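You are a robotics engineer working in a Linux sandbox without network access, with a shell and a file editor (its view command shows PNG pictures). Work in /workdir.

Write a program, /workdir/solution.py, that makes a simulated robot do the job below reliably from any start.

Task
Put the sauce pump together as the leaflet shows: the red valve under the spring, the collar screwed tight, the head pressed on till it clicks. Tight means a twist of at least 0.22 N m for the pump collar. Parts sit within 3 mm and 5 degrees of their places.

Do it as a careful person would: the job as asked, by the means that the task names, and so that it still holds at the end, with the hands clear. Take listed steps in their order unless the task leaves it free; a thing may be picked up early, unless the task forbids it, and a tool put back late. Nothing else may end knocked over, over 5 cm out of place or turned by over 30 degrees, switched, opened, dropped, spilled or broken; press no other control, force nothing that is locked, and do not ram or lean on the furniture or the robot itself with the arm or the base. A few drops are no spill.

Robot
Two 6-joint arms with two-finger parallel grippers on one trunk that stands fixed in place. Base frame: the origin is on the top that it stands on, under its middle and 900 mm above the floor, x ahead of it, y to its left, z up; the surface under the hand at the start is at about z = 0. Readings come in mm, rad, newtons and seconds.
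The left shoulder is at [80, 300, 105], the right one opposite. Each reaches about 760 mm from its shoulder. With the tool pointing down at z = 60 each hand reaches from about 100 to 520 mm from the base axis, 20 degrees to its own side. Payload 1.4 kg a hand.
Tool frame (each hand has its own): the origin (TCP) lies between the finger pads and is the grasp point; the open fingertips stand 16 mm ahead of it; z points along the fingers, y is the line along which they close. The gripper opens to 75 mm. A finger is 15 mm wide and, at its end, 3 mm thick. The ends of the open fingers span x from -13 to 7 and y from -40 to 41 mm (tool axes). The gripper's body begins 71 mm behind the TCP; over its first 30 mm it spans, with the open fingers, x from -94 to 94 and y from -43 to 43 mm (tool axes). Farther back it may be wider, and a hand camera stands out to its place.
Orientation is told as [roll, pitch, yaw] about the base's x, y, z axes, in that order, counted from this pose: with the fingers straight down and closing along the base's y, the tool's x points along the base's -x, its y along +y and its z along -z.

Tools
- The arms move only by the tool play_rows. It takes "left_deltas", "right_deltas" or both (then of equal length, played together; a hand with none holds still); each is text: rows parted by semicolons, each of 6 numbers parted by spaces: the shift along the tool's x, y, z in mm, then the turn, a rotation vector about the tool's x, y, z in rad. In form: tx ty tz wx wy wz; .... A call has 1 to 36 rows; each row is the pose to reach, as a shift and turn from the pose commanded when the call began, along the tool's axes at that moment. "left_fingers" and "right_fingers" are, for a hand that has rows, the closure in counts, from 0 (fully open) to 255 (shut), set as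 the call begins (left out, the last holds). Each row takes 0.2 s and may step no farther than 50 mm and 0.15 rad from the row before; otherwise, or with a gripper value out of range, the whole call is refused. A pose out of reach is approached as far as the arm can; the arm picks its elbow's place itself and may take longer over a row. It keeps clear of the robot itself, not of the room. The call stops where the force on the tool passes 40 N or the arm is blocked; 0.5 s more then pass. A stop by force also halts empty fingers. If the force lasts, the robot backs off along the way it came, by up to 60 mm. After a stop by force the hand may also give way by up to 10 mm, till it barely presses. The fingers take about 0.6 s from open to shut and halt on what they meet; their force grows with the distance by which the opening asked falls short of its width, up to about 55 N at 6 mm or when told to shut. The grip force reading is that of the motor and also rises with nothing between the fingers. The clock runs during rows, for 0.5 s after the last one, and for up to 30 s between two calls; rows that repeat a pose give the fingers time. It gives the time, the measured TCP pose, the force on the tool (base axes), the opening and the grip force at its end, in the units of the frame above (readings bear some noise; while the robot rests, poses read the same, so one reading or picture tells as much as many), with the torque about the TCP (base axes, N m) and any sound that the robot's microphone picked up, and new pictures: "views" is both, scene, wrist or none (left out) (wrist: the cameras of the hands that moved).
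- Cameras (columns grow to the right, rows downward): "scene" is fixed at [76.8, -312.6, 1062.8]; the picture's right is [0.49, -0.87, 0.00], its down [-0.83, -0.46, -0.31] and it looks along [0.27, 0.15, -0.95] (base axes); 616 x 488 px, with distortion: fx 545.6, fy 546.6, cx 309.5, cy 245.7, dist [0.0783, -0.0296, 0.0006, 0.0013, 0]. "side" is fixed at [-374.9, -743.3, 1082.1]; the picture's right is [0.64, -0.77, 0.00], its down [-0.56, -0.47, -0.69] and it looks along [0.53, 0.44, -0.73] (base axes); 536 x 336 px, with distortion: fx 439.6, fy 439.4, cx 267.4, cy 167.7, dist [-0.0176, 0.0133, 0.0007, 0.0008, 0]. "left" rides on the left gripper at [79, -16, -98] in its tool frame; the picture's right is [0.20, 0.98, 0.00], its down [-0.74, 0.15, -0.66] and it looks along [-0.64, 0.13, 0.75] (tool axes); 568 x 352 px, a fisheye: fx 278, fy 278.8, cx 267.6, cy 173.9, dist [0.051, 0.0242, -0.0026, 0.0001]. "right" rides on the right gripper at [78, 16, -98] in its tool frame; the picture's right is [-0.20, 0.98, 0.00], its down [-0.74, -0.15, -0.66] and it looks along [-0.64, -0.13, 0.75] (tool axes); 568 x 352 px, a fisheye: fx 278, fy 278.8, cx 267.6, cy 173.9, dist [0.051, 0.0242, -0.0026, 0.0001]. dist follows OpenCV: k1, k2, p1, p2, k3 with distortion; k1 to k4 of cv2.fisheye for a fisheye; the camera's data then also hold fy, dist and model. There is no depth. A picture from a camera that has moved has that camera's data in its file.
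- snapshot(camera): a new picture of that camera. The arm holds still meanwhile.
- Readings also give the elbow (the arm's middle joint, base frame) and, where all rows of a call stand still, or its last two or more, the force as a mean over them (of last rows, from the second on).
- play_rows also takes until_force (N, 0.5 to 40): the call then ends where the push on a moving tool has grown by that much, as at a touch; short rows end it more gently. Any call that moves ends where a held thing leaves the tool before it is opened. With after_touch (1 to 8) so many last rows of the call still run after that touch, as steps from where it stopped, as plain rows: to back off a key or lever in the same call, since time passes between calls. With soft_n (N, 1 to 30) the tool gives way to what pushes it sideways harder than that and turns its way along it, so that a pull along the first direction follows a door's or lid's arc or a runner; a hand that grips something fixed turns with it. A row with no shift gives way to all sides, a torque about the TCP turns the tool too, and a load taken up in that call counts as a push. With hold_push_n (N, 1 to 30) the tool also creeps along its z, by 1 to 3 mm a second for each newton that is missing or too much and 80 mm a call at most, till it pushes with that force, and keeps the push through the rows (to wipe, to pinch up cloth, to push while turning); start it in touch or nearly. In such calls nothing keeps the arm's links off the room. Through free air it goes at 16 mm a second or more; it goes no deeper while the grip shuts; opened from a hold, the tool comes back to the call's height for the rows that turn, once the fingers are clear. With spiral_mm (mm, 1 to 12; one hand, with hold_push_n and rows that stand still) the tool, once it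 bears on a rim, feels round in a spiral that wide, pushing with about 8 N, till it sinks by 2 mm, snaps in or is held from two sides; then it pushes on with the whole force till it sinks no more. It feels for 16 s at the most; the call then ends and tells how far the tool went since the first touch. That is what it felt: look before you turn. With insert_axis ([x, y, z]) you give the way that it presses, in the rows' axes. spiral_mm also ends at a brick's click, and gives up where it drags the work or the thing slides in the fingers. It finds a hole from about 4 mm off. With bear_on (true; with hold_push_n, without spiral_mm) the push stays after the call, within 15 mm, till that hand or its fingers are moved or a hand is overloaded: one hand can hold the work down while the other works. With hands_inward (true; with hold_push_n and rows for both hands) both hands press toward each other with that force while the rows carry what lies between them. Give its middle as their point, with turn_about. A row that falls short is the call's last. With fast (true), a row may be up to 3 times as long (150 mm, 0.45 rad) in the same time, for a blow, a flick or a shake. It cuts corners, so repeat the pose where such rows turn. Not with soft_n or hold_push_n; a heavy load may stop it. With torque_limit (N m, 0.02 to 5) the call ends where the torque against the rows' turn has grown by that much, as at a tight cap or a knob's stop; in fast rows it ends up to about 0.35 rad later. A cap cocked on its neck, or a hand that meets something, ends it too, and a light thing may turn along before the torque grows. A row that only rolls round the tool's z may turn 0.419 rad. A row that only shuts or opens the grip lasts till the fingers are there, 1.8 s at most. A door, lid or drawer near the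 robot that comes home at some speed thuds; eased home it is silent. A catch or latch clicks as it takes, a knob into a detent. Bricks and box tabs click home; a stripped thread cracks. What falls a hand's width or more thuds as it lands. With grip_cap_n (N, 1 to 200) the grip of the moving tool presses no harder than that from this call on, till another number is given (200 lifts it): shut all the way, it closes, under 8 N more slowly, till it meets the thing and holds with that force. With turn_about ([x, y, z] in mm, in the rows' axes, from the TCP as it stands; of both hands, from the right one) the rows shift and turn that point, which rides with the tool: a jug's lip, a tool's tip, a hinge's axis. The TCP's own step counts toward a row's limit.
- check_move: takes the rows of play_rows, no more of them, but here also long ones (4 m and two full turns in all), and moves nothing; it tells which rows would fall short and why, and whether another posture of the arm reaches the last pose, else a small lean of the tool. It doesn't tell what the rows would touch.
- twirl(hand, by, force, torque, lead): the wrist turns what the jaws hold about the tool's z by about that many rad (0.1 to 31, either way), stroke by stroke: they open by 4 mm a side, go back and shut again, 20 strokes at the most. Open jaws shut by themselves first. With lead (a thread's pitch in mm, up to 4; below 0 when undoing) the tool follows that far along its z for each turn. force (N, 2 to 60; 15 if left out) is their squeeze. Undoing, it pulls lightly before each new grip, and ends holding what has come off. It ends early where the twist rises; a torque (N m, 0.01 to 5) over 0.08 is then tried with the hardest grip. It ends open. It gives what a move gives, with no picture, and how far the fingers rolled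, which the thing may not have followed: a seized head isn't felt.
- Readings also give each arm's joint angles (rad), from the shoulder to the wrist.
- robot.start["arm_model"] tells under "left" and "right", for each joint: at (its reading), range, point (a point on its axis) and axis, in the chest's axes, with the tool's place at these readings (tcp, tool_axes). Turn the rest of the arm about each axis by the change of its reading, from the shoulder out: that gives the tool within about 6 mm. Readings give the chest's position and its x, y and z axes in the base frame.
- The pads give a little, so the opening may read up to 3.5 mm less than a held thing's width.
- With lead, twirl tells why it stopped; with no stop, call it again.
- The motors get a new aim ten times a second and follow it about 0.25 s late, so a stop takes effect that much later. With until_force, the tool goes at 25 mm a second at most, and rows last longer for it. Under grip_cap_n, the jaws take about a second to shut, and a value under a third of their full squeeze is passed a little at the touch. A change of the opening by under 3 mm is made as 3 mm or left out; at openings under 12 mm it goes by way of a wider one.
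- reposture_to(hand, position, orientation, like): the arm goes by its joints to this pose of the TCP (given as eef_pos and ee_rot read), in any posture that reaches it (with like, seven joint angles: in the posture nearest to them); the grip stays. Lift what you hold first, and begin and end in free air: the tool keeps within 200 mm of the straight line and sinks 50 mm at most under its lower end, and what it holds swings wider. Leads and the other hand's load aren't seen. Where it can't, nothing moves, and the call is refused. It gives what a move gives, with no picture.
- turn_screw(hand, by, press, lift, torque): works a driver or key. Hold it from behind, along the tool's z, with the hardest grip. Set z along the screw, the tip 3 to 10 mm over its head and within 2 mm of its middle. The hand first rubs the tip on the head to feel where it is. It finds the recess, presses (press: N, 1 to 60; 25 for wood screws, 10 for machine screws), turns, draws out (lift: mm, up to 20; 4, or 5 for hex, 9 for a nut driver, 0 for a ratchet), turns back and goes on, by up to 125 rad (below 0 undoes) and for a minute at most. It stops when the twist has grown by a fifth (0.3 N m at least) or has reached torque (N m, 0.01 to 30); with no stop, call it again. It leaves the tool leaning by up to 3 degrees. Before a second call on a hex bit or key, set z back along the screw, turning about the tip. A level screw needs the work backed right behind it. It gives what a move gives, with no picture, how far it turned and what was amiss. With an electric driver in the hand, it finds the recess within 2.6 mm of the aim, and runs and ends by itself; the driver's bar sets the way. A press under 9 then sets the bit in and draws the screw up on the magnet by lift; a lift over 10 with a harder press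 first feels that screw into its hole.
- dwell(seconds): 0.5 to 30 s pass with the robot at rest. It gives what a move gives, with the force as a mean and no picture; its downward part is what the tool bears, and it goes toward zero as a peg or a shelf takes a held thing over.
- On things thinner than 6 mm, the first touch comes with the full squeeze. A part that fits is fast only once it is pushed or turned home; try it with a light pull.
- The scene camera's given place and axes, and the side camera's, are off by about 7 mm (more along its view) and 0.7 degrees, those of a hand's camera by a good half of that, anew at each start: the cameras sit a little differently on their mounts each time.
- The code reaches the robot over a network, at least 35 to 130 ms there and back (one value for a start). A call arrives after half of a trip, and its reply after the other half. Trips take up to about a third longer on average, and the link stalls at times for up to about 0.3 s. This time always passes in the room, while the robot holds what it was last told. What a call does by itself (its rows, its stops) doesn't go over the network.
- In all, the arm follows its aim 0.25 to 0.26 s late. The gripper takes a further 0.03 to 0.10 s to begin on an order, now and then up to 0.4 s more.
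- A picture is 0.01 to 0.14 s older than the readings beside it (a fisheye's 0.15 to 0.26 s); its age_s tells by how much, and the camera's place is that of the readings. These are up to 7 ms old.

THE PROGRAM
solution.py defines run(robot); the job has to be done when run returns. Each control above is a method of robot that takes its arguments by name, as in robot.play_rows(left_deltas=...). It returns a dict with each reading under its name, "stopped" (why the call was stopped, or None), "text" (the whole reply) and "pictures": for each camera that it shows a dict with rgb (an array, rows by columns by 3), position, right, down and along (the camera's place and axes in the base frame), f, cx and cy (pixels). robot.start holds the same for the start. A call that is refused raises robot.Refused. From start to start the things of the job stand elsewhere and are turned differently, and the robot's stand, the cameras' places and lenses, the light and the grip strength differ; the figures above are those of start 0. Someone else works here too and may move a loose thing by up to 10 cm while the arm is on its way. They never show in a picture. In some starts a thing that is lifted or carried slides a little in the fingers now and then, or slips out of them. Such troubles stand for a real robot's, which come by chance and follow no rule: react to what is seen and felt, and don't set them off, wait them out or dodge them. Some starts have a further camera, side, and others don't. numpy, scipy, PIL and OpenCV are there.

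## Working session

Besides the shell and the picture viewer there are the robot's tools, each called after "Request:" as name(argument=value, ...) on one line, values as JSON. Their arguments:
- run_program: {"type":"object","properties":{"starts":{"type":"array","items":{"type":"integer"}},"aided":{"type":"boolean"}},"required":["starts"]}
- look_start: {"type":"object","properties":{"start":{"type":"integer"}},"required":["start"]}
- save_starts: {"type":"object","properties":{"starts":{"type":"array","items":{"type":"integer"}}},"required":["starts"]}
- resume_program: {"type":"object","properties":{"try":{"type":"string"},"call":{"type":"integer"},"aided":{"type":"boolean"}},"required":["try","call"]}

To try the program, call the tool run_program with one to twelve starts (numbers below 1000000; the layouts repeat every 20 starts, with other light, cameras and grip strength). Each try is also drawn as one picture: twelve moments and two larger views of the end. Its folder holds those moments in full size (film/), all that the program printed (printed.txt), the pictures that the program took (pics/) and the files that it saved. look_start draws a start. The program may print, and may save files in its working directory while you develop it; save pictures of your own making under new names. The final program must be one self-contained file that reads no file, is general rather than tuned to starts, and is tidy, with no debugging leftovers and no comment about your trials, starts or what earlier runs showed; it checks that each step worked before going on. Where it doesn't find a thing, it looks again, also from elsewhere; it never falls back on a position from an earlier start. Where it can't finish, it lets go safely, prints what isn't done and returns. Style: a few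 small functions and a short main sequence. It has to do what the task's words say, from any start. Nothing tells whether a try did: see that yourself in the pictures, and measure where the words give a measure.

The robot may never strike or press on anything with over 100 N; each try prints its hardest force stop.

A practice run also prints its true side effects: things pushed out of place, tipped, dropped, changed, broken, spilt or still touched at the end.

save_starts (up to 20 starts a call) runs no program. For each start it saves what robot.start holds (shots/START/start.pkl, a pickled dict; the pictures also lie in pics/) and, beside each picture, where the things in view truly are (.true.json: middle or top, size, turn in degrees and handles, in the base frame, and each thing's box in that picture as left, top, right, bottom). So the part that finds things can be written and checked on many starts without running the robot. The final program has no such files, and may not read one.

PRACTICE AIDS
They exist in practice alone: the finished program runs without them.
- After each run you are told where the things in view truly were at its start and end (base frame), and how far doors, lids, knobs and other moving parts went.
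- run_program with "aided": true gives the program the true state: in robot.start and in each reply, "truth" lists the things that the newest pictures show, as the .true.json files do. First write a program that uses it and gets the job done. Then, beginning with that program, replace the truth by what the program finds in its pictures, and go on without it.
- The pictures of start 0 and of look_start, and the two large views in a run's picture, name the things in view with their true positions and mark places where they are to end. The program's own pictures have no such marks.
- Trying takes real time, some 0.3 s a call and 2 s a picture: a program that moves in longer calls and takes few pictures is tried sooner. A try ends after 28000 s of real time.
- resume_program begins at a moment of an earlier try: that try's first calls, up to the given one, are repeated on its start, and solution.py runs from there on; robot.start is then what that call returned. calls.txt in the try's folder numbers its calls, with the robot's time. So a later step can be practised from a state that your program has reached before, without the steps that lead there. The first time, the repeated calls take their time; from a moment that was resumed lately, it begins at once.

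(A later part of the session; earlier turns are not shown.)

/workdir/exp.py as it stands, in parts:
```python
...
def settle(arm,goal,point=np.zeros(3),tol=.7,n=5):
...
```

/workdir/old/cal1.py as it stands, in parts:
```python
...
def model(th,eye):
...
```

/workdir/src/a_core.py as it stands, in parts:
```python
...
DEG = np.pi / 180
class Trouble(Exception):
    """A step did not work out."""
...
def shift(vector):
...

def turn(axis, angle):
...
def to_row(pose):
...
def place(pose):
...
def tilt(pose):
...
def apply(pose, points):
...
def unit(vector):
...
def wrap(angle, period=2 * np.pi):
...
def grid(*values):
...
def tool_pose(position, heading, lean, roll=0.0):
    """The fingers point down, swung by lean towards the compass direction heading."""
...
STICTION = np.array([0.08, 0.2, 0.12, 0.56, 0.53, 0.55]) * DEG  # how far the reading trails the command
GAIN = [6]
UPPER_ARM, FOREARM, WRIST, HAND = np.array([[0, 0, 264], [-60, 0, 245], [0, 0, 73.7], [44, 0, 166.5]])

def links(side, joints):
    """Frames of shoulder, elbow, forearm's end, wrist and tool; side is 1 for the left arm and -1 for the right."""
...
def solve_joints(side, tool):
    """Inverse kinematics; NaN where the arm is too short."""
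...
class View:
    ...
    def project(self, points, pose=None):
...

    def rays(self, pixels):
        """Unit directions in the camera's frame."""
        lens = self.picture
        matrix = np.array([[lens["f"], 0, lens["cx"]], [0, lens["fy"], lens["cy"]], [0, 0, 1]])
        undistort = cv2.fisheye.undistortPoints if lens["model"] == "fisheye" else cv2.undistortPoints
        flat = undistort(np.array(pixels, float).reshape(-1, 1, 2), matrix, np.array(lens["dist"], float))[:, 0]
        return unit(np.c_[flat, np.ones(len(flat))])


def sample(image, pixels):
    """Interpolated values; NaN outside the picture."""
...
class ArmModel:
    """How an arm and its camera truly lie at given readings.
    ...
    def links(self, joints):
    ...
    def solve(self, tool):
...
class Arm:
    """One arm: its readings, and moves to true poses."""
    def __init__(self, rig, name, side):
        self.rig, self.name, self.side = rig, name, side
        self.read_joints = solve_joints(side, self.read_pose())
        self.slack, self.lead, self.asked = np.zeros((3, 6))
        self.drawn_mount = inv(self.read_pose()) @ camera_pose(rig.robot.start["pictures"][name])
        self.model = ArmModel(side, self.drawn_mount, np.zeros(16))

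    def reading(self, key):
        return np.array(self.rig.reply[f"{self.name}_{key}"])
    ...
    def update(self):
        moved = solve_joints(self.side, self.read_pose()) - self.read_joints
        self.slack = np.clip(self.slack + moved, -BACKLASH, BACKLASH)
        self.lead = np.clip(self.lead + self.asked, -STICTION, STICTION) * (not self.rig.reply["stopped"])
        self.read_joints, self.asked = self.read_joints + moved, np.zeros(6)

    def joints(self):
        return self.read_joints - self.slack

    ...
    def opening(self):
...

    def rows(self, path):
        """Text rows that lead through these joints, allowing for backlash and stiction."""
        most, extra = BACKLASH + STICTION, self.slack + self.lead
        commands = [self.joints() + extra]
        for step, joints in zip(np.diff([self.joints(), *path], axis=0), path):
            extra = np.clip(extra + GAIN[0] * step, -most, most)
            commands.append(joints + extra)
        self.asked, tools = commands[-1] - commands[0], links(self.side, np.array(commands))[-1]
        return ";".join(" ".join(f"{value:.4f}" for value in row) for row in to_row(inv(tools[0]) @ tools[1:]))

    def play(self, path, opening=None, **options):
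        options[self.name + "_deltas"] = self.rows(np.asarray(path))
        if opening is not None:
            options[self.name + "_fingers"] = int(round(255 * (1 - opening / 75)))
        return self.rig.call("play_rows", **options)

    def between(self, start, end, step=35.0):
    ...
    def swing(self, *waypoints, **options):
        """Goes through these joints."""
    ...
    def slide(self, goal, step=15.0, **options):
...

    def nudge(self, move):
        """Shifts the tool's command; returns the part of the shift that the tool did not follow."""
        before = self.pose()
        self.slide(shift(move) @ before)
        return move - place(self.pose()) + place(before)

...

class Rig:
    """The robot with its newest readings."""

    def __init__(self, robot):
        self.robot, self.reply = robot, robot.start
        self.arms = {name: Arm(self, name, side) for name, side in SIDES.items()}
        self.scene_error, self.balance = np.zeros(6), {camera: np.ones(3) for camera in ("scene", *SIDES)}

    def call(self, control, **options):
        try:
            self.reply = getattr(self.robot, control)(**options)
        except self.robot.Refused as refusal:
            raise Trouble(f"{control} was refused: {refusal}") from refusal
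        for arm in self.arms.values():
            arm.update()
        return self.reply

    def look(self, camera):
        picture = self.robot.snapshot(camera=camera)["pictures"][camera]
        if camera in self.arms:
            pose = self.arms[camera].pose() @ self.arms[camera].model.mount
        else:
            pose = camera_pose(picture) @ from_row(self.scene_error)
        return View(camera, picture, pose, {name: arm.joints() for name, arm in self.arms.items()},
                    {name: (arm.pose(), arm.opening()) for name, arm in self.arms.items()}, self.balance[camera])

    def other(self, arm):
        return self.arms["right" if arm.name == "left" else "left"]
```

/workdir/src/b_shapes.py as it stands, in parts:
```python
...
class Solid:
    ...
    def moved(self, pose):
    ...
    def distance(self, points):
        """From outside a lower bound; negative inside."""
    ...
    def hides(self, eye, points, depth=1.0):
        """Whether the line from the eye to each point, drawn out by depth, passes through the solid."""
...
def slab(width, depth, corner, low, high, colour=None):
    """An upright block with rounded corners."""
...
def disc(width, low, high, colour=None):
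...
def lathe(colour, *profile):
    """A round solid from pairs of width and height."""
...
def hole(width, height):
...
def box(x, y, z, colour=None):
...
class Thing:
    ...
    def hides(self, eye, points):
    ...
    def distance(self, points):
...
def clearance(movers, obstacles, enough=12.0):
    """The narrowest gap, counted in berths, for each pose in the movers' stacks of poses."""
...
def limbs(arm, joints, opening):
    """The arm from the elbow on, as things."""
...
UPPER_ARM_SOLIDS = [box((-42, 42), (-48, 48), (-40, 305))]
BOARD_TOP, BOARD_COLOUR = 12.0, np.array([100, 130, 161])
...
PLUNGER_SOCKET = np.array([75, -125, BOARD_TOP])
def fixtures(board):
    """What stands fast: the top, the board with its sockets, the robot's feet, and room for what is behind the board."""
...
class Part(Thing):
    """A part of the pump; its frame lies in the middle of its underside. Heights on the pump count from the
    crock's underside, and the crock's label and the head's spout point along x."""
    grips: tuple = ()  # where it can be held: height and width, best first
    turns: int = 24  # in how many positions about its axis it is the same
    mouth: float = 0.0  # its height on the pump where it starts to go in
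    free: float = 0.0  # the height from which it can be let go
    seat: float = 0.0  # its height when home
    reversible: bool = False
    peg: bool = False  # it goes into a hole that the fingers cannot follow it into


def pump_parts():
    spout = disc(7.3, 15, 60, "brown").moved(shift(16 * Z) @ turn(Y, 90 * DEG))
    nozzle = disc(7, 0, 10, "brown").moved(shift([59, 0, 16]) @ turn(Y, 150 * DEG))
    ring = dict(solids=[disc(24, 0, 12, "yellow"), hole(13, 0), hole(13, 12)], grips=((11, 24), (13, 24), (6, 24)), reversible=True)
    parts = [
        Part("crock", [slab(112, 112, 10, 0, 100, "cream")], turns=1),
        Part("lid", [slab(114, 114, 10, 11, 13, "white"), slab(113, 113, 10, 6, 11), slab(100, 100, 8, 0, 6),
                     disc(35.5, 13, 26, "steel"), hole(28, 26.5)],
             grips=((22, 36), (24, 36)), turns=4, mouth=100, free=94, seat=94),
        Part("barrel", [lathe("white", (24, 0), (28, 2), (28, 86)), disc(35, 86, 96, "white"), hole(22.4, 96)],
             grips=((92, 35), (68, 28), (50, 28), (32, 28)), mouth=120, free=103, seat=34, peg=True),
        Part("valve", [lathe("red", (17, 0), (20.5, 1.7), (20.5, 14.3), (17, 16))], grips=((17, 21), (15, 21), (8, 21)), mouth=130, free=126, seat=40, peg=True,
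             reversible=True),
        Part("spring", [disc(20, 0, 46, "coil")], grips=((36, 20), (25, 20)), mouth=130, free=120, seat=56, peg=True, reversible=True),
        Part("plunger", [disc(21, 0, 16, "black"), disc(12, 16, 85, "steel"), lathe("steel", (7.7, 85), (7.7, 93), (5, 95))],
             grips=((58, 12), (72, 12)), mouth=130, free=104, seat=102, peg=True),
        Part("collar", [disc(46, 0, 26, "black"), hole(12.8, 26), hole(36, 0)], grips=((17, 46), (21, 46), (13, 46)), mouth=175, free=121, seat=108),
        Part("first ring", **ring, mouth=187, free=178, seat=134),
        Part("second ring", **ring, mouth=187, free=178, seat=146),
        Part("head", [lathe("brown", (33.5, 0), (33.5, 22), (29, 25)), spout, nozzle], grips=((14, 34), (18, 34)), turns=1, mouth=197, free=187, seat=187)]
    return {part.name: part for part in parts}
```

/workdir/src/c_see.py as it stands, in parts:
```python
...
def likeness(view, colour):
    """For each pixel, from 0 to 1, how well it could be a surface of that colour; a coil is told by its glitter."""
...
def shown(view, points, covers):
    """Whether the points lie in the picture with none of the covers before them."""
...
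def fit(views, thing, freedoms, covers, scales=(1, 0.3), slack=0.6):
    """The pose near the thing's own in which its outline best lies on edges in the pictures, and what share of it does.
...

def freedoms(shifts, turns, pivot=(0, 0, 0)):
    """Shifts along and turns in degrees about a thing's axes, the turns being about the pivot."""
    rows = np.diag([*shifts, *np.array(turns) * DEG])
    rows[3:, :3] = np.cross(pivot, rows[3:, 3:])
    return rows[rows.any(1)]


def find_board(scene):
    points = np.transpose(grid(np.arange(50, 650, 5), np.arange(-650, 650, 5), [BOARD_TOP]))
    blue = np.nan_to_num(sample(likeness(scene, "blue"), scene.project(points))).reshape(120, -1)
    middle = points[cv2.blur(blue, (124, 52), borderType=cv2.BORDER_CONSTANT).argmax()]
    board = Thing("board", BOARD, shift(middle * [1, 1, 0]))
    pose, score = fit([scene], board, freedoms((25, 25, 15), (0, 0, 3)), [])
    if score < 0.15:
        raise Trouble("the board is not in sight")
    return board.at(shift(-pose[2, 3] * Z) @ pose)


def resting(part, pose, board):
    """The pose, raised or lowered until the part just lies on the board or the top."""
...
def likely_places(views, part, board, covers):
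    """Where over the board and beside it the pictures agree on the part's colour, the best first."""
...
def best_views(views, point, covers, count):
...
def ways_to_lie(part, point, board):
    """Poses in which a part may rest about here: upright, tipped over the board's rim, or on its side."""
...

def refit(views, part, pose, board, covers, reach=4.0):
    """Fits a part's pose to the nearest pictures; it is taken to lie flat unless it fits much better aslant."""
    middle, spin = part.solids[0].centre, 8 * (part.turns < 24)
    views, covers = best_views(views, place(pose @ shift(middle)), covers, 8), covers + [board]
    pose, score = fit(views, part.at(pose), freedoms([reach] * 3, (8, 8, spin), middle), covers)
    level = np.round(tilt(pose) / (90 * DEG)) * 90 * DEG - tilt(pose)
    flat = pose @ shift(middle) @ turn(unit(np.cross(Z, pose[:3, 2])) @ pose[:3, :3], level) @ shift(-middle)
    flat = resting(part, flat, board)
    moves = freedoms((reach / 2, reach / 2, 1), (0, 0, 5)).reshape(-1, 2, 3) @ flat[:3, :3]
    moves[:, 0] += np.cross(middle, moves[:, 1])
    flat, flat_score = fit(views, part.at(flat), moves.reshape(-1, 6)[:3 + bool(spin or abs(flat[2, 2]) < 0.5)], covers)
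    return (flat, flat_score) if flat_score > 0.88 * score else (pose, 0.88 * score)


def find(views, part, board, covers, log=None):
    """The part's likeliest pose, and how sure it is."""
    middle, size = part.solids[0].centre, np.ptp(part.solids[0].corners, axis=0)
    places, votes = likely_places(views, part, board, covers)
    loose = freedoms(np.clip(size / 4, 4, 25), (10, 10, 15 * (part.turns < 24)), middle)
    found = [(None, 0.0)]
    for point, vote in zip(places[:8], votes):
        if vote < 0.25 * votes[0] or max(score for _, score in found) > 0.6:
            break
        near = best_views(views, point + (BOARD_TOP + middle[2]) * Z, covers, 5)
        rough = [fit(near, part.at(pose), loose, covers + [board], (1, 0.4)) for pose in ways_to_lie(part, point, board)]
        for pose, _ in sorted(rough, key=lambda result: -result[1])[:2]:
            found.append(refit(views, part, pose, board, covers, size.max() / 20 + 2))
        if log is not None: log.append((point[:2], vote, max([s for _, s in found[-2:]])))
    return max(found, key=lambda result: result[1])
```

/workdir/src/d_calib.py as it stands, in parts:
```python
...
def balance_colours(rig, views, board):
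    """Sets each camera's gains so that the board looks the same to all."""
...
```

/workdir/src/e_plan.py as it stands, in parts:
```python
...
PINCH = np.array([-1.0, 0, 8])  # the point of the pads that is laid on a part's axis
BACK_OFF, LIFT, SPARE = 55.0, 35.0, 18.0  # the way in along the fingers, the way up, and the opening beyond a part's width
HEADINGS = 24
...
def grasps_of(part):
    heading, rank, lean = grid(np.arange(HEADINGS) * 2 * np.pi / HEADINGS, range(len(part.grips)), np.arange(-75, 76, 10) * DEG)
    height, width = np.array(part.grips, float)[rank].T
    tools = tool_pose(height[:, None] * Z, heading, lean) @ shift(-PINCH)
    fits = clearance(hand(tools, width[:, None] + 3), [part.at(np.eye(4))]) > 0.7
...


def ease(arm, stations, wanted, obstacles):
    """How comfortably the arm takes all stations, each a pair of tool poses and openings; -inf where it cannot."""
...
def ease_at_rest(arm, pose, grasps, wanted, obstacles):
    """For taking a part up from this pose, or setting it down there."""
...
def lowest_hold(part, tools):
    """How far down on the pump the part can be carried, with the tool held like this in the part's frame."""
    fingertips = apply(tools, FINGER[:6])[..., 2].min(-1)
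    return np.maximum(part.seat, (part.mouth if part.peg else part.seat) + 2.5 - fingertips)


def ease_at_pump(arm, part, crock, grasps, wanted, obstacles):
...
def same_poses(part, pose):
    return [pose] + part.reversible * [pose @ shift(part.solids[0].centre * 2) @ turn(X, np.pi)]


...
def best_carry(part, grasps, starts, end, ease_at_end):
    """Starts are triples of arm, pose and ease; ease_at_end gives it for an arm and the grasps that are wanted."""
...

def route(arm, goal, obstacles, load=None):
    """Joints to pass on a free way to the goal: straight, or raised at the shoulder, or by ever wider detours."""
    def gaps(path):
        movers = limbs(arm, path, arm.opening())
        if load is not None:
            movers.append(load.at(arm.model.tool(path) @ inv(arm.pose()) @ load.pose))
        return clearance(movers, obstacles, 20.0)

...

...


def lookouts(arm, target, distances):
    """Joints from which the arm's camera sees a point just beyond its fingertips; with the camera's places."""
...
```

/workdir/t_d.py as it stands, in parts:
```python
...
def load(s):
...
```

```bash
cd /workdir; cat > /tmp/p.py <<'E'
def edit(p,*pairs):
    s=open(p).read()
    for a,b in pairs:
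        assert a in s,(p,a);s=s.replace(a,b)
    open(p,'w').write(s)
def cut(p,a,b,new):
    s=open(p).read();i=s.index(a);j=s.index(b,i) if b else len(s);open(p,'w').write(s[:i]+new+s[j:])
E
cp /tmp/p.py ed.py; cat > /tmp/q.py <<'E'
from ed import *
edit('src/a_core.py',("GAIN = [6]\n","COMPLIANCE = np.array([0.2, 0.18, 0.14, 2.1, 2.1, 2.1]) * DEG / 1000  # how far a joint yields to each N mm\n"),
("def rows(self, path):","def rows(self, path, gain):"),("GAIN[0] * step","gain * step"),
("""        self.model = ArmModel(side, self.drawn_mount, np.zeros(16))
""","""        self.model = ArmModel(side, self.drawn_mount, np.zeros(16))
        self.load = self.hold = None  # the part in the fingers, and its pose in the tool's frame
"""),
("""self.read_joints + moved, np.zeros(6)
""","""self.read_joints + moved, np.zeros(6)
        if self.load:
            self.load.pose = self.pose() @ self.hold
"""),
("def play(self, path, opening=None, **options):","def play(self, path, opening=None, gain=6, **options):"),
("self.rows(np.asarray(path))","self.rows(np.asarray(path), gain)"),
("""        return self.rig.call("play_rows", **options)
""","""        reply = self.rig.call("play_rows", **options)
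        if self.load and self.opening() < 4:
            lost, self.load = self.load, None
            raise Trouble(f"the {lost.name} slipped out of the fingers")
        return reply
"""),
("""    def rays(self, pixels):""","""    def moved(self, move):
        \"\"\"The same picture, with its camera and that camera's hand taken to lie elsewhere.\"\"\"
        hands = {name: (move @ tool if name == self.camera else tool, opening) for name, (tool, opening) in self.hands.items()}
        return replace(self, pose=move @ self.pose, hands=hands)

    def rays(self, pixels):"""))
cut('src/a_core.py','    def nudge(self','class Rig','''    def settle(self, goal, point, within=0.6, step=15.0):
        """Goes straight to a tool pose, and corrects until this point of the tool's frame is in its place."""
        self.slide(goal, step)
        for _ in range(6):
            miss = place(goal @ shift(point)) - place(self.pose() @ shift(point))
            if norm(miss * [1, 1, 0.5]) < within:
                break
            self.slide(shift(miss) @ self.pose())

    def push(self):
        return self.reading("ft_force")[2]

    def lower(self, goal, point, force, stride=1.5):
        """Goes straight down to a tool pose, pushing with about that force at the most, and then eases off.

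        The joints are wound up just as an upright force bends them. Returns how far the point stays above its goal."""
        def above(joints):
            return place(self.model.tool(joints) @ shift(point))[..., 2] - place(goal @ shift(point))[2]

        strain, lag, wound, stuck = np.zeros(6), 0.0, 0.0, 0.0
        for _ in range(90):
            joints, height = self.joints(), above(self.joints())
            if height + 0.3 * max(self.push() - 4, 0) < 0.4 or stuck > 1 + force / 2.5 or (stuck and self.push() > force):
                break
            step = min(1.5 if stuck else stride, max(height + 0.3, 1.2))
            more = max(0, lag - 2.5) - wound
            here, below = self.model.solve(shift(np.outer([height, height - step + more], Z)) @ goal)
            bend = -COMPLIANCE * (above(joints + 1e-4 * np.eye(6)) - height) / 1e-4
            aim = joints + 0.6 * (here - joints) + below - here + 3 * more * bend
            self.play([aim] * 3, gain=0)
            short = step - height + above(self.joints())
            strain, lag, wound = strain + aim - self.joints(), max(0, lag + short), wound + more
            stuck = stuck + short if short > 0.4 else 0
        for _ in range(5):
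            joints = self.joints()
            if self.push() < 5 and lag < 3:
                break
            self.play([joints - strain] * 3, gain=0)
            strain, lag = joints - self.joints(), 0
        return above(self.joints())

    def grip(self, opening, **options):
        return self.play([self.joints()] * 4, opening, **options)


''')
cut('src/b_shapes.py','    grips: tuple',None,'''    grips: tuple = ()  # where it can be held: height and width, best first
    turns: int = 24  # in how many positions about its axis it is the same
    gates: tuple = ()  # what it is lined up with, and at which height on the pump it starts to go in there
    free: float = 0.0  # the height from which it can be let go
    seat: float = 0.0  # its height when home
    force: float = 8.0  # the hardest push that it is given
    reversible: bool = False
    peg: bool = False  # it goes into a hole that the fingers cannot follow it into

    @property
    def mouth(self):
        return self.gates[0][1]

    @property
    def middle(self):
        return self.solids[0].centre * Z


def pump_parts():
    """The parts in the leaflet's order."""
    spout = disc(7.3, 15, 60, "brown").moved(shift(16 * Z) @ turn(Y, 90 * DEG))
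    nozzle = disc(7, 0, 10, "brown").moved(shift([59, 0, 16]) @ turn(Y, 150 * DEG))
    ring = dict(solids=[disc(24, 0, 12, "yellow"), hole(13, 0), hole(13, 12)], grips=((11, 24), (13, 24), (6, 24)),
                gates=(("stem", 197),), free=178, reversible=True)
    parts = [
        Part("crock", [slab(110, 110, 8, 1, 99, "cream"), slab(111.5, 111.5, 8, 0, 100, "pale"),
                       slab(100, 100, 6, 100, 100.1, "hole")], turns=1),
        Part("lid", [slab(114, 114, 10, 11, 13, "white"), slab(113, 113, 10, 6, 11), slab(98, 98, 8, 0, 6),
                     disc(35.5, 13, 26, "steel"), hole(28, 26.5)],
             grips=((23, 36), (25, 36)), turns=4, gates=(("crock", 100),), free=94, seat=94),
        Part("barrel", [lathe("white", (24, 0), (28, 2), (28, 86)), disc(35, 86, 96, "white"), hole(22.4, 96)],
             grips=((95, 35), (68, 28), (50, 28), (32, 28)), gates=(("lid", 120),), free=103, seat=34, force=24, peg=True),
        Part("valve", [lathe("red", (17, 0), (20.5, 1.7), (20.5, 14.3), (17, 16))], grips=((17, 21), (15, 21), (8, 21)),
             gates=(("barrel", 130),), free=126, seat=40, force=24, reversible=True, peg=True),
        Part("spring", [disc(20, 0, 46, "coil")], grips=((36, 20), (25, 20)),
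             gates=(("barrel", 130),), free=120, seat=56, force=26, reversible=True, peg=True),
        Part("plunger", [disc(21, 0, 16, "black"), disc(12, 16, 85, "steel"), lathe("steel", (7.7, 85), (7.7, 93), (5, 95))],
             grips=((58, 12), (72, 12)), gates=(("barrel", 130),), free=104, seat=102, force=33, peg=True),
        Part("collar", [disc(46, 0, 26, "black"), hole(12.8, 26), hole(36, 0)], grips=((17, 46), (21, 46), (13, 46)),
             gates=(("stem", 197), ("barrel", 130)), free=121, seat=108),
        Part("first ring", **ring, seat=134),
        Part("second ring", **ring, seat=146),
        Part("head", [lathe("brown", (33.5, 0), (33.5, 22), (29, 25)), spout, nozzle], grips=((14, 34), (18, 34)),
             turns=1, gates=(("stem", 197),), free=187, seat=187, force=28)]
    return {part.name: part for part in parts}
''')
cut('src/c_see.py','def freedoms(','def find_board','''def freedoms(shifts, turns, pivot=0 * Z, axes=np.eye(3)):
    """Shifts along three axes and turns about them in degrees, with the turns about the pivot; all in a thing's frame."""
    turned = np.array(turns)[:, None] * DEG * axes
    rows = np.block([[np.array(shifts)[:, None] * axes, 0 * axes], [np.cross(pivot, turned), turned]])
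    return rows[rows.any(1)]


def glimpse(view, thing, point, covers, reach=3.0, sway=0.0):
    """The move that takes a point of a thing to where this one picture shows it, and how well the thing fits there."""
    ray = unit(place(thing.pose @ shift(point)) - place(view.pose))
    across = unit(np.cross(Z, ray))
    axes = np.array([across, np.cross(ray, across), ray]) @ thing.pose[:3, :3]
    square = np.ptp(np.vstack([solid.corners for solid in thing.solids])[:, 0]) > 60
    loose = np.vstack([freedoms((reach, reach, 1.2), (0, 0, sway), point, axes), freedoms(0 * Z, 1.5 * square * Z, point)])
    pose, score = fit([view], thing, loose, covers, (1, 0.4, 0.15), 0.2)
    spin = turn(Z, square * to_row(pose @ inv(thing.pose))[5])
    return shift(place(pose @ shift(point))) @ spin @ shift(-place(thing.pose @ shift(point))), score


''')
cut('src/c_see.py','def refit(',None,'''def refit(views, part, pose, board, covers, reach=4.0):
    """Fits a part's pose to the nearest pictures; it is taken to lie flat unless it fits much better aslant."""
    views, covers = best_views(views, place(pose @ shift(part.middle)), covers, 8), covers + [board]
    pose, score = fit(views, part.at(pose), freedoms([reach] * 3, (8, 8, 8 * (part.turns < 24)), part.middle), covers)
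    level = turn(unit(np.cross(Z, pose[:3, 2])) @ pose[:3, :3], -wrap(tilt(pose), 90 * DEG))
    flat = resting(part, pose @ shift(part.middle) @ level @ shift(-part.middle), board)
    spin = 5 * (part.turns < 24 or abs(flat[2, 2]) < 0.5)
    flat, flat_score = fit(views, part.at(flat), freedoms((reach / 2, reach / 2, 1), spin * Z, part.middle, flat[:3, :3]), covers)
    return (flat, flat_score) if flat_score > 0.88 * score else (pose, 0.88 * score)


def find(views, part, board, covers):
    """Poses that the part may be in, each with how well it fits, the best first."""
    size = np.ptp(part.solids[0].corners, axis=0)
    places, votes = likely_places(views, part, board, covers)
    loose, found = freedoms(np.clip(size / 4, 4, 25), (10, 10, 15 * (part.turns < 24)), part.middle), []
    for point, vote in zip(places[:8], votes):
        if vote < 0.25 * votes[0] or any(score > 0.47 for _, score in found):
            break
        near = best_views(views, point + (BOARD_TOP + part.middle[2]) * Z, covers, 5)
        rough = [fit(near, part.at(pose), loose, covers + [board], (1, 0.4)) for pose in ways_to_lie(part, point, board)]
        fine = [refit(views, part, pose, board, covers, size.max() / 20 + 2) for pose, _ in best_first(rough)[:2]]
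        found.append(best_first(fine)[0])
    return best_first(found)


def best_first(fits):
    return sorted(fits, key=lambda result: -result[1])


def label_shares(views, crock, covers):
    """For each of the crock's four sides, how dark the pictures show it where a label would be; NaN if they do not."""
    spots, shares = np.transpose(grid([57], np.arange(-30, 31, 6), np.arange(26, 60, 6))), []
    for side in crock.pose @ turn(Z, np.arange(4) * 90 * DEG):
        points = apply(side, spots)
        facing = [view for view in views if unit(place(view.pose) - points[0]) @ side[:3, 0] > 0.25]
        pale = np.hstack([[], *(sample(likeness(view, "pale"), view.project(points))[shown(view, points, covers)] for view in facing)])
        shares.append(1 - pale.mean() if len(pale) > 40 else np.nan)
    return np.array(shares)
''')
edit('src/e_plan.py',("np.arange(-75, 76, 10)","np.arange(-105, 106, 10)"),
("(part.mouth if part.peg else part.seat) + 2.5","(part.mouth if part.peg else part.seat) + 1.5"),
("def route(arm, goal, obstacles, load=None):","def route(arm, goal, obstacles):"),
("""        if load is not None:
            movers.append(load.at(arm.model.tool(path) @ inv(arm.pose()) @ load.pose))""","""        if arm.load:
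            movers.append(arm.load.at(arm.model.tool(path) @ arm.hold))"""),
("shift(part.solids[0].centre * 2)","shift(2 * part.middle)"),
("def route(",'''def free_spots(part, board, things):
    """Places on the board with room all round for the part and a hand, the roomiest first."""
    spots = apply(board.pose, np.transpose(grid(np.arange(-80, 81, 20), np.arange(-250, 251, 25), [BOARD_TOP])))
    gaps = np.min([thing.distance(spots + 14 * Z) for thing in things if thing.name not in ("top", "board")], axis=0)
    gaps, chosen = np.minimum(gaps, 90) - norm(spots - place(part.pose), axis=1) / 20, []
    for spot in spots[np.argsort(-gaps)]:
        if all(norm(spot - other) > 90 for other in chosen):
            chosen.append(spot)
    return chosen[:4]


def axis_grasps(arms, centre, opening, obstacles, leans):
    """For each arm and lean: the tool poses all round that pinch this point, and how comfortably the arm takes them."""
    for arm, lean in itertools.product(arms, leans):
        tools = tool_pose(centre, np.arange(72) * 5 * DEG, lean * DEG) @ shift(-PINCH)
        stations = [(tools, np.full(72, opening)), (tools @ shift(-BACK_OFF * Z), np.full(72, opening))]
        yield arm, tools, ease(arm, stations, np.ones(72, bool), obstacles)


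def route('''))
E
PYTHONPATH=. python /tmp/q.py
cat > src/f_job.py <<'E'
# ---------------------------------------------------------------- the work top

def parked(arm):
    return solve_joints(arm.side, tool_pose([60, 560 * arm.side, 240], 90 * DEG * arm.side, 25 * DEG))


class Bench:
    """What is known of the work top and of the pump so far, and ways to learn more."""

    def __init__(self, robot):
        self.rig, self.parts = Rig(robot), pump_parts()
        self.arms, self.crock = list(self.rig.arms.values()), self.parts["crock"]
        self.board, self.views, self.fixtures, self.fitted = None, [], [], []

    def covers(self, *without):
        return [part for part in self.parts.values() if part.pose is not None and part not in without]

    def things(self, *without):
        """All that the arms keep clear of; while a part is missing, it may stand anywhere."""
        missing = [max(solid.corners[:, 2].max() for solid in part.solids) for part in self.parts.values() if part.pose is None]
        unknown = [Thing("unknown", [box((-230, 200), (-400, 400), (0, max(missing) + 18))], self.board.pose)] if missing else []
        known = [replace(part, berth=0.5) if part in self.fitted else part for part in self.covers(*without)]
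        return self.fixtures + unknown + known

    def obstacles(self, arm):
        other = self.rig.other(arm)
        upper_arm = Thing("upper arm", UPPER_ARM_SOLIDS, other.model.links(other.joints())[0])
        return self.things(arm.load) + limbs(other, other.joints(), other.opening()) + [upper_arm]

    def travel(self, arm, joints, **options):
        arm.swing(*route(arm, joints, self.obstacles(arm)), **options)

    def park(self, *arms):
        for arm in arms:
            if abs(arm.joints() - parked(arm)).max() > 0.1:
                self.travel(arm, parked(arm), opening=75)

    def look(self, camera):
        self.views.append(self.rig.look(camera))
        return self.views[-1]

    def take_post(self, arm, target, down, near, side=None):
        """Sets the arm's camera on the target, as nearly as may be that many degrees above it, that near, and on that side."""
        joints, eyes = lookouts(arm, target, near + np.array([0, 35, 80, 140]))
        lines, obstacles = unit(eyes - target), self.obstacles(arm)
        costs = abs(np.arcsin(lines[:, 2]) / DEG - down) / 15 + norm(eyes - target, axis=1) / 70 + abs(joints[:, 5]) / 4
        if side is not None:
            costs += 2.5 * norm(unit(lines[:, :2]) - unit(side[:2]), axis=1)
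        for cover in obstacles:
            costs += 5 * cover.hides(target, eyes) * (cover.distance(target[None]) > 6)
        joints = joints[np.argsort(costs)]
        for begin in range(0, len(joints), 60):
            clear = clearance(limbs(arm, joints[begin:begin + 60], 75), obstacles, 26.0) > 25
            if clear.any():
                self.travel(arm, joints[begin + clear.argmax()], opening=75)
                return True
        return False

    def look_round(self, target, down=45, near=190):
        """Takes two near pictures of a place, from the left and from the right."""
        for side in (1, -1):
            arm = self.arms[int(target[1] + 170 * side < 0)]
            self.park(self.rig.other(arm))
            if self.take_post(arm, target, down, near, side * Y - 0.8 * X):
                self.look(arm.name)

    def calibrate(self):
        for arm in self.arms:
            heading = -arm.side * arm.joints()[0]
            raised = tool_pose(place(shift([60, 300 * arm.side, 240]) @ turn(Z, heading) @ shift(280 * X)), heading, 25 * DEG)
            arm.swing(solve_joints(arm.side, raised), parked(arm), opening=75)
        self.board = find_board(self.look("scene"))
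        for arm in self.arms:
            looks = np.array(LOOKS) * [1, arm.side, 1, arm.side * DEG, DEG, arm.side * DEG]
            stops = solve_joints(arm.side, tool_pose(looks[:, :3], *looks[:, 3:].T))
            for joints in stops:
                arm.swing(joints)
                self.look(arm.name)
            arm.swing(stops[0], parked(arm))
        calibrate(self.rig, self.views, self.board)
        balance_colours(self.rig, self.views, self.board)
        self.fixtures = fixtures(self.board)

    def scan(self, down=55):
        """Takes pictures of the whole board from above."""
        self.park(*self.arms)
        self.look("scene")
        spots = place(self.board.pose @ shift(np.outer([270, 90, -90, -270], Y)))
        for arm in self.arms:
            for spot in spots[::arm.side]:
                if arm.side * spot[1] > -200 and self.take_post(arm, spot, down, 290):
                    self.look(arm.name)
            self.park(arm)

    def locate(self, part):
        """Finds a part in the pictures so far; while they leave doubt, looks nearer and from elsewhere."""
        part.pose = None
        for attempt, sure in enumerate((0.38, 0.32, 0.3, 0.27, 0.24)):
            found = find(self.views, part, self.board, self.covers())
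            if found and found[0][1] > sure + 0.5 * max([score - 0.25 for _, score in found[1:]] + [0]):
                part.pose = found[0][0]
                return
            if attempt == 2 or not found:
                self.scan(35 + 8 * attempt)
            for pose, _ in found[:1 + (attempt > 0)]:
                self.look_round(place(pose @ shift(part.middle)), 55 - 6 * attempt)
        raise Trouble(f"the {part.name} is nowhere to be seen")

    def find_label(self):
        """Turns the crock's frame so that its x points to the label."""
        for _ in range(4):
            shares = label_shares(self.views, self.crock, self.covers(self.crock))
            guesses = np.where(np.isnan(shares), 0.33, shares)
            if np.sort(guesses)[-1] > np.sort(guesses)[-2] + 0.15:
                self.crock.pose = self.crock.pose @ turn(Z, guesses.argmax() * 90 * DEG)
                return
            for side in np.argsort(-guesses)[:2]:
                face = self.crock.pose @ turn(Z, side * 90 * DEG) @ shift([65, 0, 45])
                arm = self.arms[int(face[1, 3] + 400 * face[1, 0] < 0)]
                self.park(self.rig.other(arm))
                if self.take_post(arm, place(face), 35, 220, face[:3, 0]):
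                    self.look(arm.name)
        raise Trouble("the crock's label is not to be seen")

    def survey(self):
        self.calibrate()
        self.scan()
        self.parts["plunger"].pose = self.board.pose @ shift(PLUNGER_SOCKET)
        for name in ("crock", "lid", "barrel", "collar", "head", "first ring", "second ring", "valve", "spring"):
            self.locate(self.parts[name])
        self.find_label()

    def mark(self, name):
        """What of the pump a part is lined up with, in the crock's frame; and the parts that may hide some of it."""
        shown_parts = {"barrel": ("lid", "barrel"), "stem": ("plunger",)}.get(name, (name,))
        parts = [self.parts[shown_part] for shown_part in shown_parts]
        solids = [solid.moved(shift(part.seat * Z)) for part in parts for solid in part.solids
                  if solid.colour != "hole" or part is parts[-1]]
        return Thing(name, solids, self.crock.pose), self.covers(*parts)

    def move_pump(self, move):
        for part in {self.crock, *self.fitted}:
            part.pose = move @ part.pose
E
cat > src/g_work.py <<'E'
# ---------------------------------------------------------------- handling parts

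def plan_carry(bench, part):
    """The best way to take the part to the pump, or else to a place on the board from which there is one."""
    def starts_from(pose):
        return [(arm, start, ease_at_rest(arm, start, grasps, np.isfinite(grasps.merits), things))
                for arm in bench.arms for start in same_poses(part, pose)]

    def to_pump(starts):
        return best_carry(part, grasps, starts, bench.crock.pose,
                          lambda arm, wanted: ease_at_pump(arm, part, bench.crock.pose, grasps, wanted, things))

    grasps, things = grasps_of(part), bench.things(part)
    starts = starts_from(part.pose)
    carry = to_pump(starts)
    if np.isfinite(carry.score):
        return carry, True
    spins = turn(Z, np.arange(0, 360, 45) * DEG)
    ways = [*spins[:8 // min(part.turns, 8)], *(spins @ turn(Y, 90 * DEG))[:8 * (part.turns == 24)]]
    for spot in free_spots(part, bench.board, things):
        ends = [resting(part, shift(spot) @ way @ shift(-part.middle), bench.board) for way in ways]
        carries = [best_carry(part, grasps, starts, end, lambda arm, wanted: ease_at_rest(arm, end, grasps, wanted, things))
                   for end in ends]
        for carry in sorted(carries, key=lambda carry: -carry.score):
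            if np.isfinite(carry.score) and np.isfinite(to_pump(starts_from(carry.end)).score):
                return carry, False
    raise Trouble(f"the {part.name} lies where no hand can take it")


def approach(bench, arm, tool, thing, covers):
    """Brings the open hand near a tool pose at a thing; returns the move by which its own camera corrects that pose."""
    bench.park(bench.rig.other(arm))
    bench.travel(arm, arm.model.solve(tool @ shift(-BACK_OFF * Z)), opening=75)
    point = place(inv(thing.pose) @ tool @ shift(PINCH))
    move, score = glimpse(bench.look(arm.name), thing, point, covers + [bench.board], sway=2 * (thing.name == "stem"))
    if score < 0.2 or norm(place(move @ tool) - place(tool)) > 9:
        raise Trouble(f"the {thing.name} is not where it was")
    return move


def close_on(arm, tool, width):
    arm.slide(tool @ shift(-14 * Z), opening=min(75, width + SPARE))
    arm.settle(tool, PINCH, 0.8, 6)
    arm.grip(0)
    if not -5 < arm.opening() - width < 3:
        raise Trouble("the fingers did not close on the part as they should")


def take(bench, part, carry):
    arm = carry.arm
    start = approach(bench, arm, carry.start @ carry.tool, part.at(carry.start), bench.covers(part)) @ carry.start
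    close_on(arm, start @ carry.tool, carry.width)
    hold = inv(arm.pose()) @ start
    arm.load, arm.hold = part, shift(-Y * place(hold @ carry.tool @ shift(PINCH))[1]) @ hold


def let_go(arm):
    arm.load = None
    arm.grip(min(75, arm.opening() + SPARE))
    arm.slide(arm.pose() @ shift(-BACK_OFF * Z))


def set_down(bench, arm, pose):
    part, tool = arm.load, pose @ inv(arm.hold)
    bench.travel(arm, arm.model.solve(shift(LIFT * Z) @ tool))
    arm.settle(shift(6 * Z) @ tool, PINCH, 0.8)
    arm.lower(shift(-2 * Z) @ tool, PINCH, 5)
    let_go(arm)
    bench.views.clear()
    bench.look_round(place(part.pose @ shift(part.middle)))
    part.pose, score = refit(bench.views, part, part.pose, bench.board, bench.covers(part))
    if score < 0.3:
        raise Trouble(f"the {part.name} did not stay where it was set down")


def watch(bench, arm, height):
    """Sets the other arm's camera on the pump, at right angles to this arm's."""
    target, other = place(bench.crock.pose @ shift(height * Z)), bench.rig.other(arm)
    side = np.cross(Z, place(arm.pose() @ arm.model.mount) - target)
    side *= np.sign(side @ (place(other.model.links(other.joints())[0]) - target))
    if not bench.take_post(other, target, 22 if height > 150 else 32, 170, side):
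        raise Trouble("the other hand cannot watch the pump")


def sight(bench, arm, part, name, height, loose):
    """With both hands' cameras: where this arm has the pump's axis at that height, and the part's pose and fit."""
    views, (mark, covers) = [bench.look(arm.name), bench.look(bench.rig.other(arm).name)], bench.mark(name)
    (own, first), (other, second) = (glimpse(view, mark, height * Z, covers, sway=2 * (name == "stem")) for view in views)
    if min(first, second) < 0.1:
        raise Trouble(f"the {name} is not where it was")
    covers = [cover.at(own @ cover.pose) for cover in bench.covers(part)]
    views[1] = views[1].moved(own @ inv(other))
    start = part if arm.load else part.at(own @ part.pose)
    return (own @ bench.crock.pose, *fit(views, start, loose, covers, (1, 0.4, 0.15), 0.2))


def sight_load(bench, arm, name, height):
    """Learns anew how the part sits in the fingers; returns the crock's pose as this arm has it."""
    part, tool = arm.load, inv(arm.hold)
    axes = np.array([np.cross(tool[:3, 1], Z), tool[:3, 1], Z])
    for wide in (1, 3):
        loose = freedoms((2 * wide, 0.7, 2 * wide), (1, 3 * wide, 2 * (part.turns < 24)), place(tool @ shift(PINCH)), axes)
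        site, pose, score = sight(bench, arm, part, name, height, loose)
        if score > 0.25:
            break
    arm.hold, part.pose = inv(arm.pose()) @ pose, pose
    return site


def line_up(bench, arm, name, height, spin, aside):
    """Brings the held part just over where it is to go in; returns the pose that it has there, less its height."""
    site, within = bench.crock.pose, 0.4 if arm.load.name == "head" else 0.7
    for attempt in range(4):
        arm.settle(shift(aside) @ site @ spin @ shift((height + 6) * Z) @ inv(arm.hold), place(arm.hold), within)
        site = sight_load(bench, arm, name, height)
        miss = to_row(inv(shift(aside) @ site @ spin) @ arm.load.pose)
        if attempt and norm(miss[:2]) < 1.5 * within:
            break
    return shift(aside) @ site @ spin


def push_home(arm, site):
    """Lowers the held part as far as the fingers can follow it; returns its height on the pump."""
    part = arm.load
    low = lowest_hold(part, inv(arm.hold))
    low -= 4 * (low < part.seat + 1)
    return low + arm.lower(site @ shift(low * Z) @ inv(arm.hold), place(arm.hold), part.force, 4)


def insert(bench, arm, end):
    """Puts the held part on the pump, lifting it and looking again whenever it meets a rim."""
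    part, spin = arm.load, inv(bench.crock.pose) @ end
    bench.travel(arm, arm.model.solve(end @ shift((part.mouth + 14) * Z) @ inv(arm.hold)))
    watch(bench, arm, part.mouth)
    for name, height in part.gates:
        low = height - {"collar": 38 if name == "stem" else 8, "first ring": 17, "second ring": 17}.get(part.name, 5)
        for attempt in range(12):
            aside = 0.45 * np.sqrt(max(attempt - 1, 0)) * turn(Z, 2.4 * attempt)[:3, 0]
            site = line_up(bench, arm, name, height, spin, aside)
            force = min(part.force, 10 + 4 * attempt) if part.peg else 7
            if arm.lower(site @ shift(low * Z) @ inv(arm.hold), place(arm.hold), force, 1.5 + 1.5 * (low < height - 10)) < 2.2:
                break
            arm.slide(shift((place(site)[2] + height + 8 - place(part.pose)[2]) * Z) @ arm.pose())
        else:
            raise Trouble(f"the {part.name} does not go in")
    push_home(arm, site)


def inspect(bench, arm, part):
    """Looks at a part that has just been left on the pump; sets its pose, and returns its height there."""
    name = "crock" if part.name == "lid" else "lid" if part.name == "barrel" else "barrel" if part.seat < 130 else "stem"
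    site, pose, score = sight(bench, arm, part, name, 100 if name == "crock" else 120 if name != "stem" else 175,
                              freedoms((1.5, 1.5, 4), (2.5, 2.5, 2 * (part.turns < 24)), part.middle))
    part.pose = bench.crock.pose @ inv(site) @ pose
    if score < 0.15:
        raise Trouble(f"the {part.name} is not to be seen on the pump")
    return place(inv(site) @ pose)[2]


def press(bench, part, low):
    """Presses on the middle of the part with the shut fingertips, until they are this low; returns how far they stay above."""
    things = [thing for thing in bench.things(part) if thing.name not in ("barrel", "valve", "plunger")]
    top = place(part.pose @ shift(2 * part.middle))[2] - place(bench.crock.pose)[2]
    options = axis_grasps(bench.arms, place(bench.crock.pose @ shift((top + 10) * Z)), 10, things, (15, 22, 30))
    arm, tools, scores = max(options, key=lambda option: option[2].max())
    if not np.isfinite(scores.max()):
        raise Trouble(f"no hand can press on the {part.name}")
    mark, covers = bench.mark("barrel" if part.peg else "stem")
    site = approach(bench, arm, tools[scores.argmax()], mark, covers) @ bench.crock.pose
    aim = shift(place(site) - place(tools[scores.argmax()] @ shift(FINGERTIP))) @ tools[scores.argmax()]
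    arm.grip(0)
    arm.settle(shift((top + 6) * Z) @ aim, FINGERTIP)
    left = arm.lower(shift(low * Z) @ aim, FINGERTIP, part.force, 3)
    arm.slide(shift((top + 25) * Z) @ aim)
    arm.slide(arm.pose() @ shift(-35 * Z), opening=75)
    return arm, left


def screw_tight(bench, collar):
    """Turns the collar stroke by stroke, with the hand leaning past the stem, until it takes a firm twist."""
    def sweep(option):
        runs = np.isfinite(np.tile(option[2], 2))
        lengths = [np.argmin(np.append(runs[start:start + 25], False)) for start in range(72)]
        start = max(range(72), key=lambda start: (lengths[start], np.tile(option[2], 2)[start:start + lengths[start]].sum()))
        return option[0], option[1][np.arange(start, start + lengths[start])[::-1] % 72]

    options = axis_grasps(bench.arms, place(bench.crock.pose @ shift(127 * Z)), 58, bench.things(collar), (15, 22, 30))
    arm, tools = max(map(sweep, options), key=lambda option: len(option[1]))
    if len(tools) < 6:
        raise Trouble("no hand has room to turn the collar")
    tools = approach(bench, arm, tools[len(tools) // 2], collar, bench.covers(collar)) @ tools
    path, at = arm.model.solve(tools), len(tools) // 2
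    arm.slide(tools[at], opening=58)
    for _ in range(int(1700 / (5 * len(tools) - 5))):
        arm.play([*path[at::-1], path[0], path[0]])
        arm.settle(tools[0], PINCH, 0.8)
        arm.grip(0)
        arm.slide(shift(-1.5 * Z) @ arm.pose())
        at, twist = 0, 0.0
        while at < len(path) - 1 and twist < TIGHT:
            count = min(6 if twist < 0.2 else 1, len(path) - 1 - at)
            arm.play([*(arm.joints() + path[at + 1:at + 1 + count] - path[at])[[*range(count), -1, -1]]], torque_limit=0.3)
            at, twist = max(at + 1, norm(path - arm.joints(), axis=1).argmin()), arm.reading("torque")[2]
        arm.grip(58)
        if twist >= TIGHT:
            arm.slide(arm.pose() @ shift(-BACK_OFF * Z), opening=75)
            return arm
    raise Trouble("the collar does not come tight")


def mount(bench, part):
    """One try at putting a part in its place, from wherever it lies."""
    carry, to_pump = plan_carry(bench, part)
    arm = carry.arm
    take(bench, part, carry)
    arm.slide(shift(LIFT * Z) @ arm.pose(), 8)
    if not to_pump:
        set_down(bench, arm, carry.end)
        return mount(bench, part)
    insert(bench, arm, carry.end)
    let_go(arm)
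    height = inspect(bench, arm, part)
    if part.name in ("valve", "spring"):
        arm, left = press(bench, part, 123)
    elif part.name == "collar":
        arm = screw_tight(bench, part)
    part.pose = carry.end @ shift(part.seat * Z)
    bench.fitted.append(part)
E
sed -i 's/^BACK_OFF, LIFT, SPARE/FINGERTIP = np.array([0, 0, 14.5])\nTIGHT = 0.42  # the twist that is given to the collar, in N m\nBACK_OFF, LIFT, SPARE/' src/e_plan.py
python -c "import dev"
```

```text
(no output)
```

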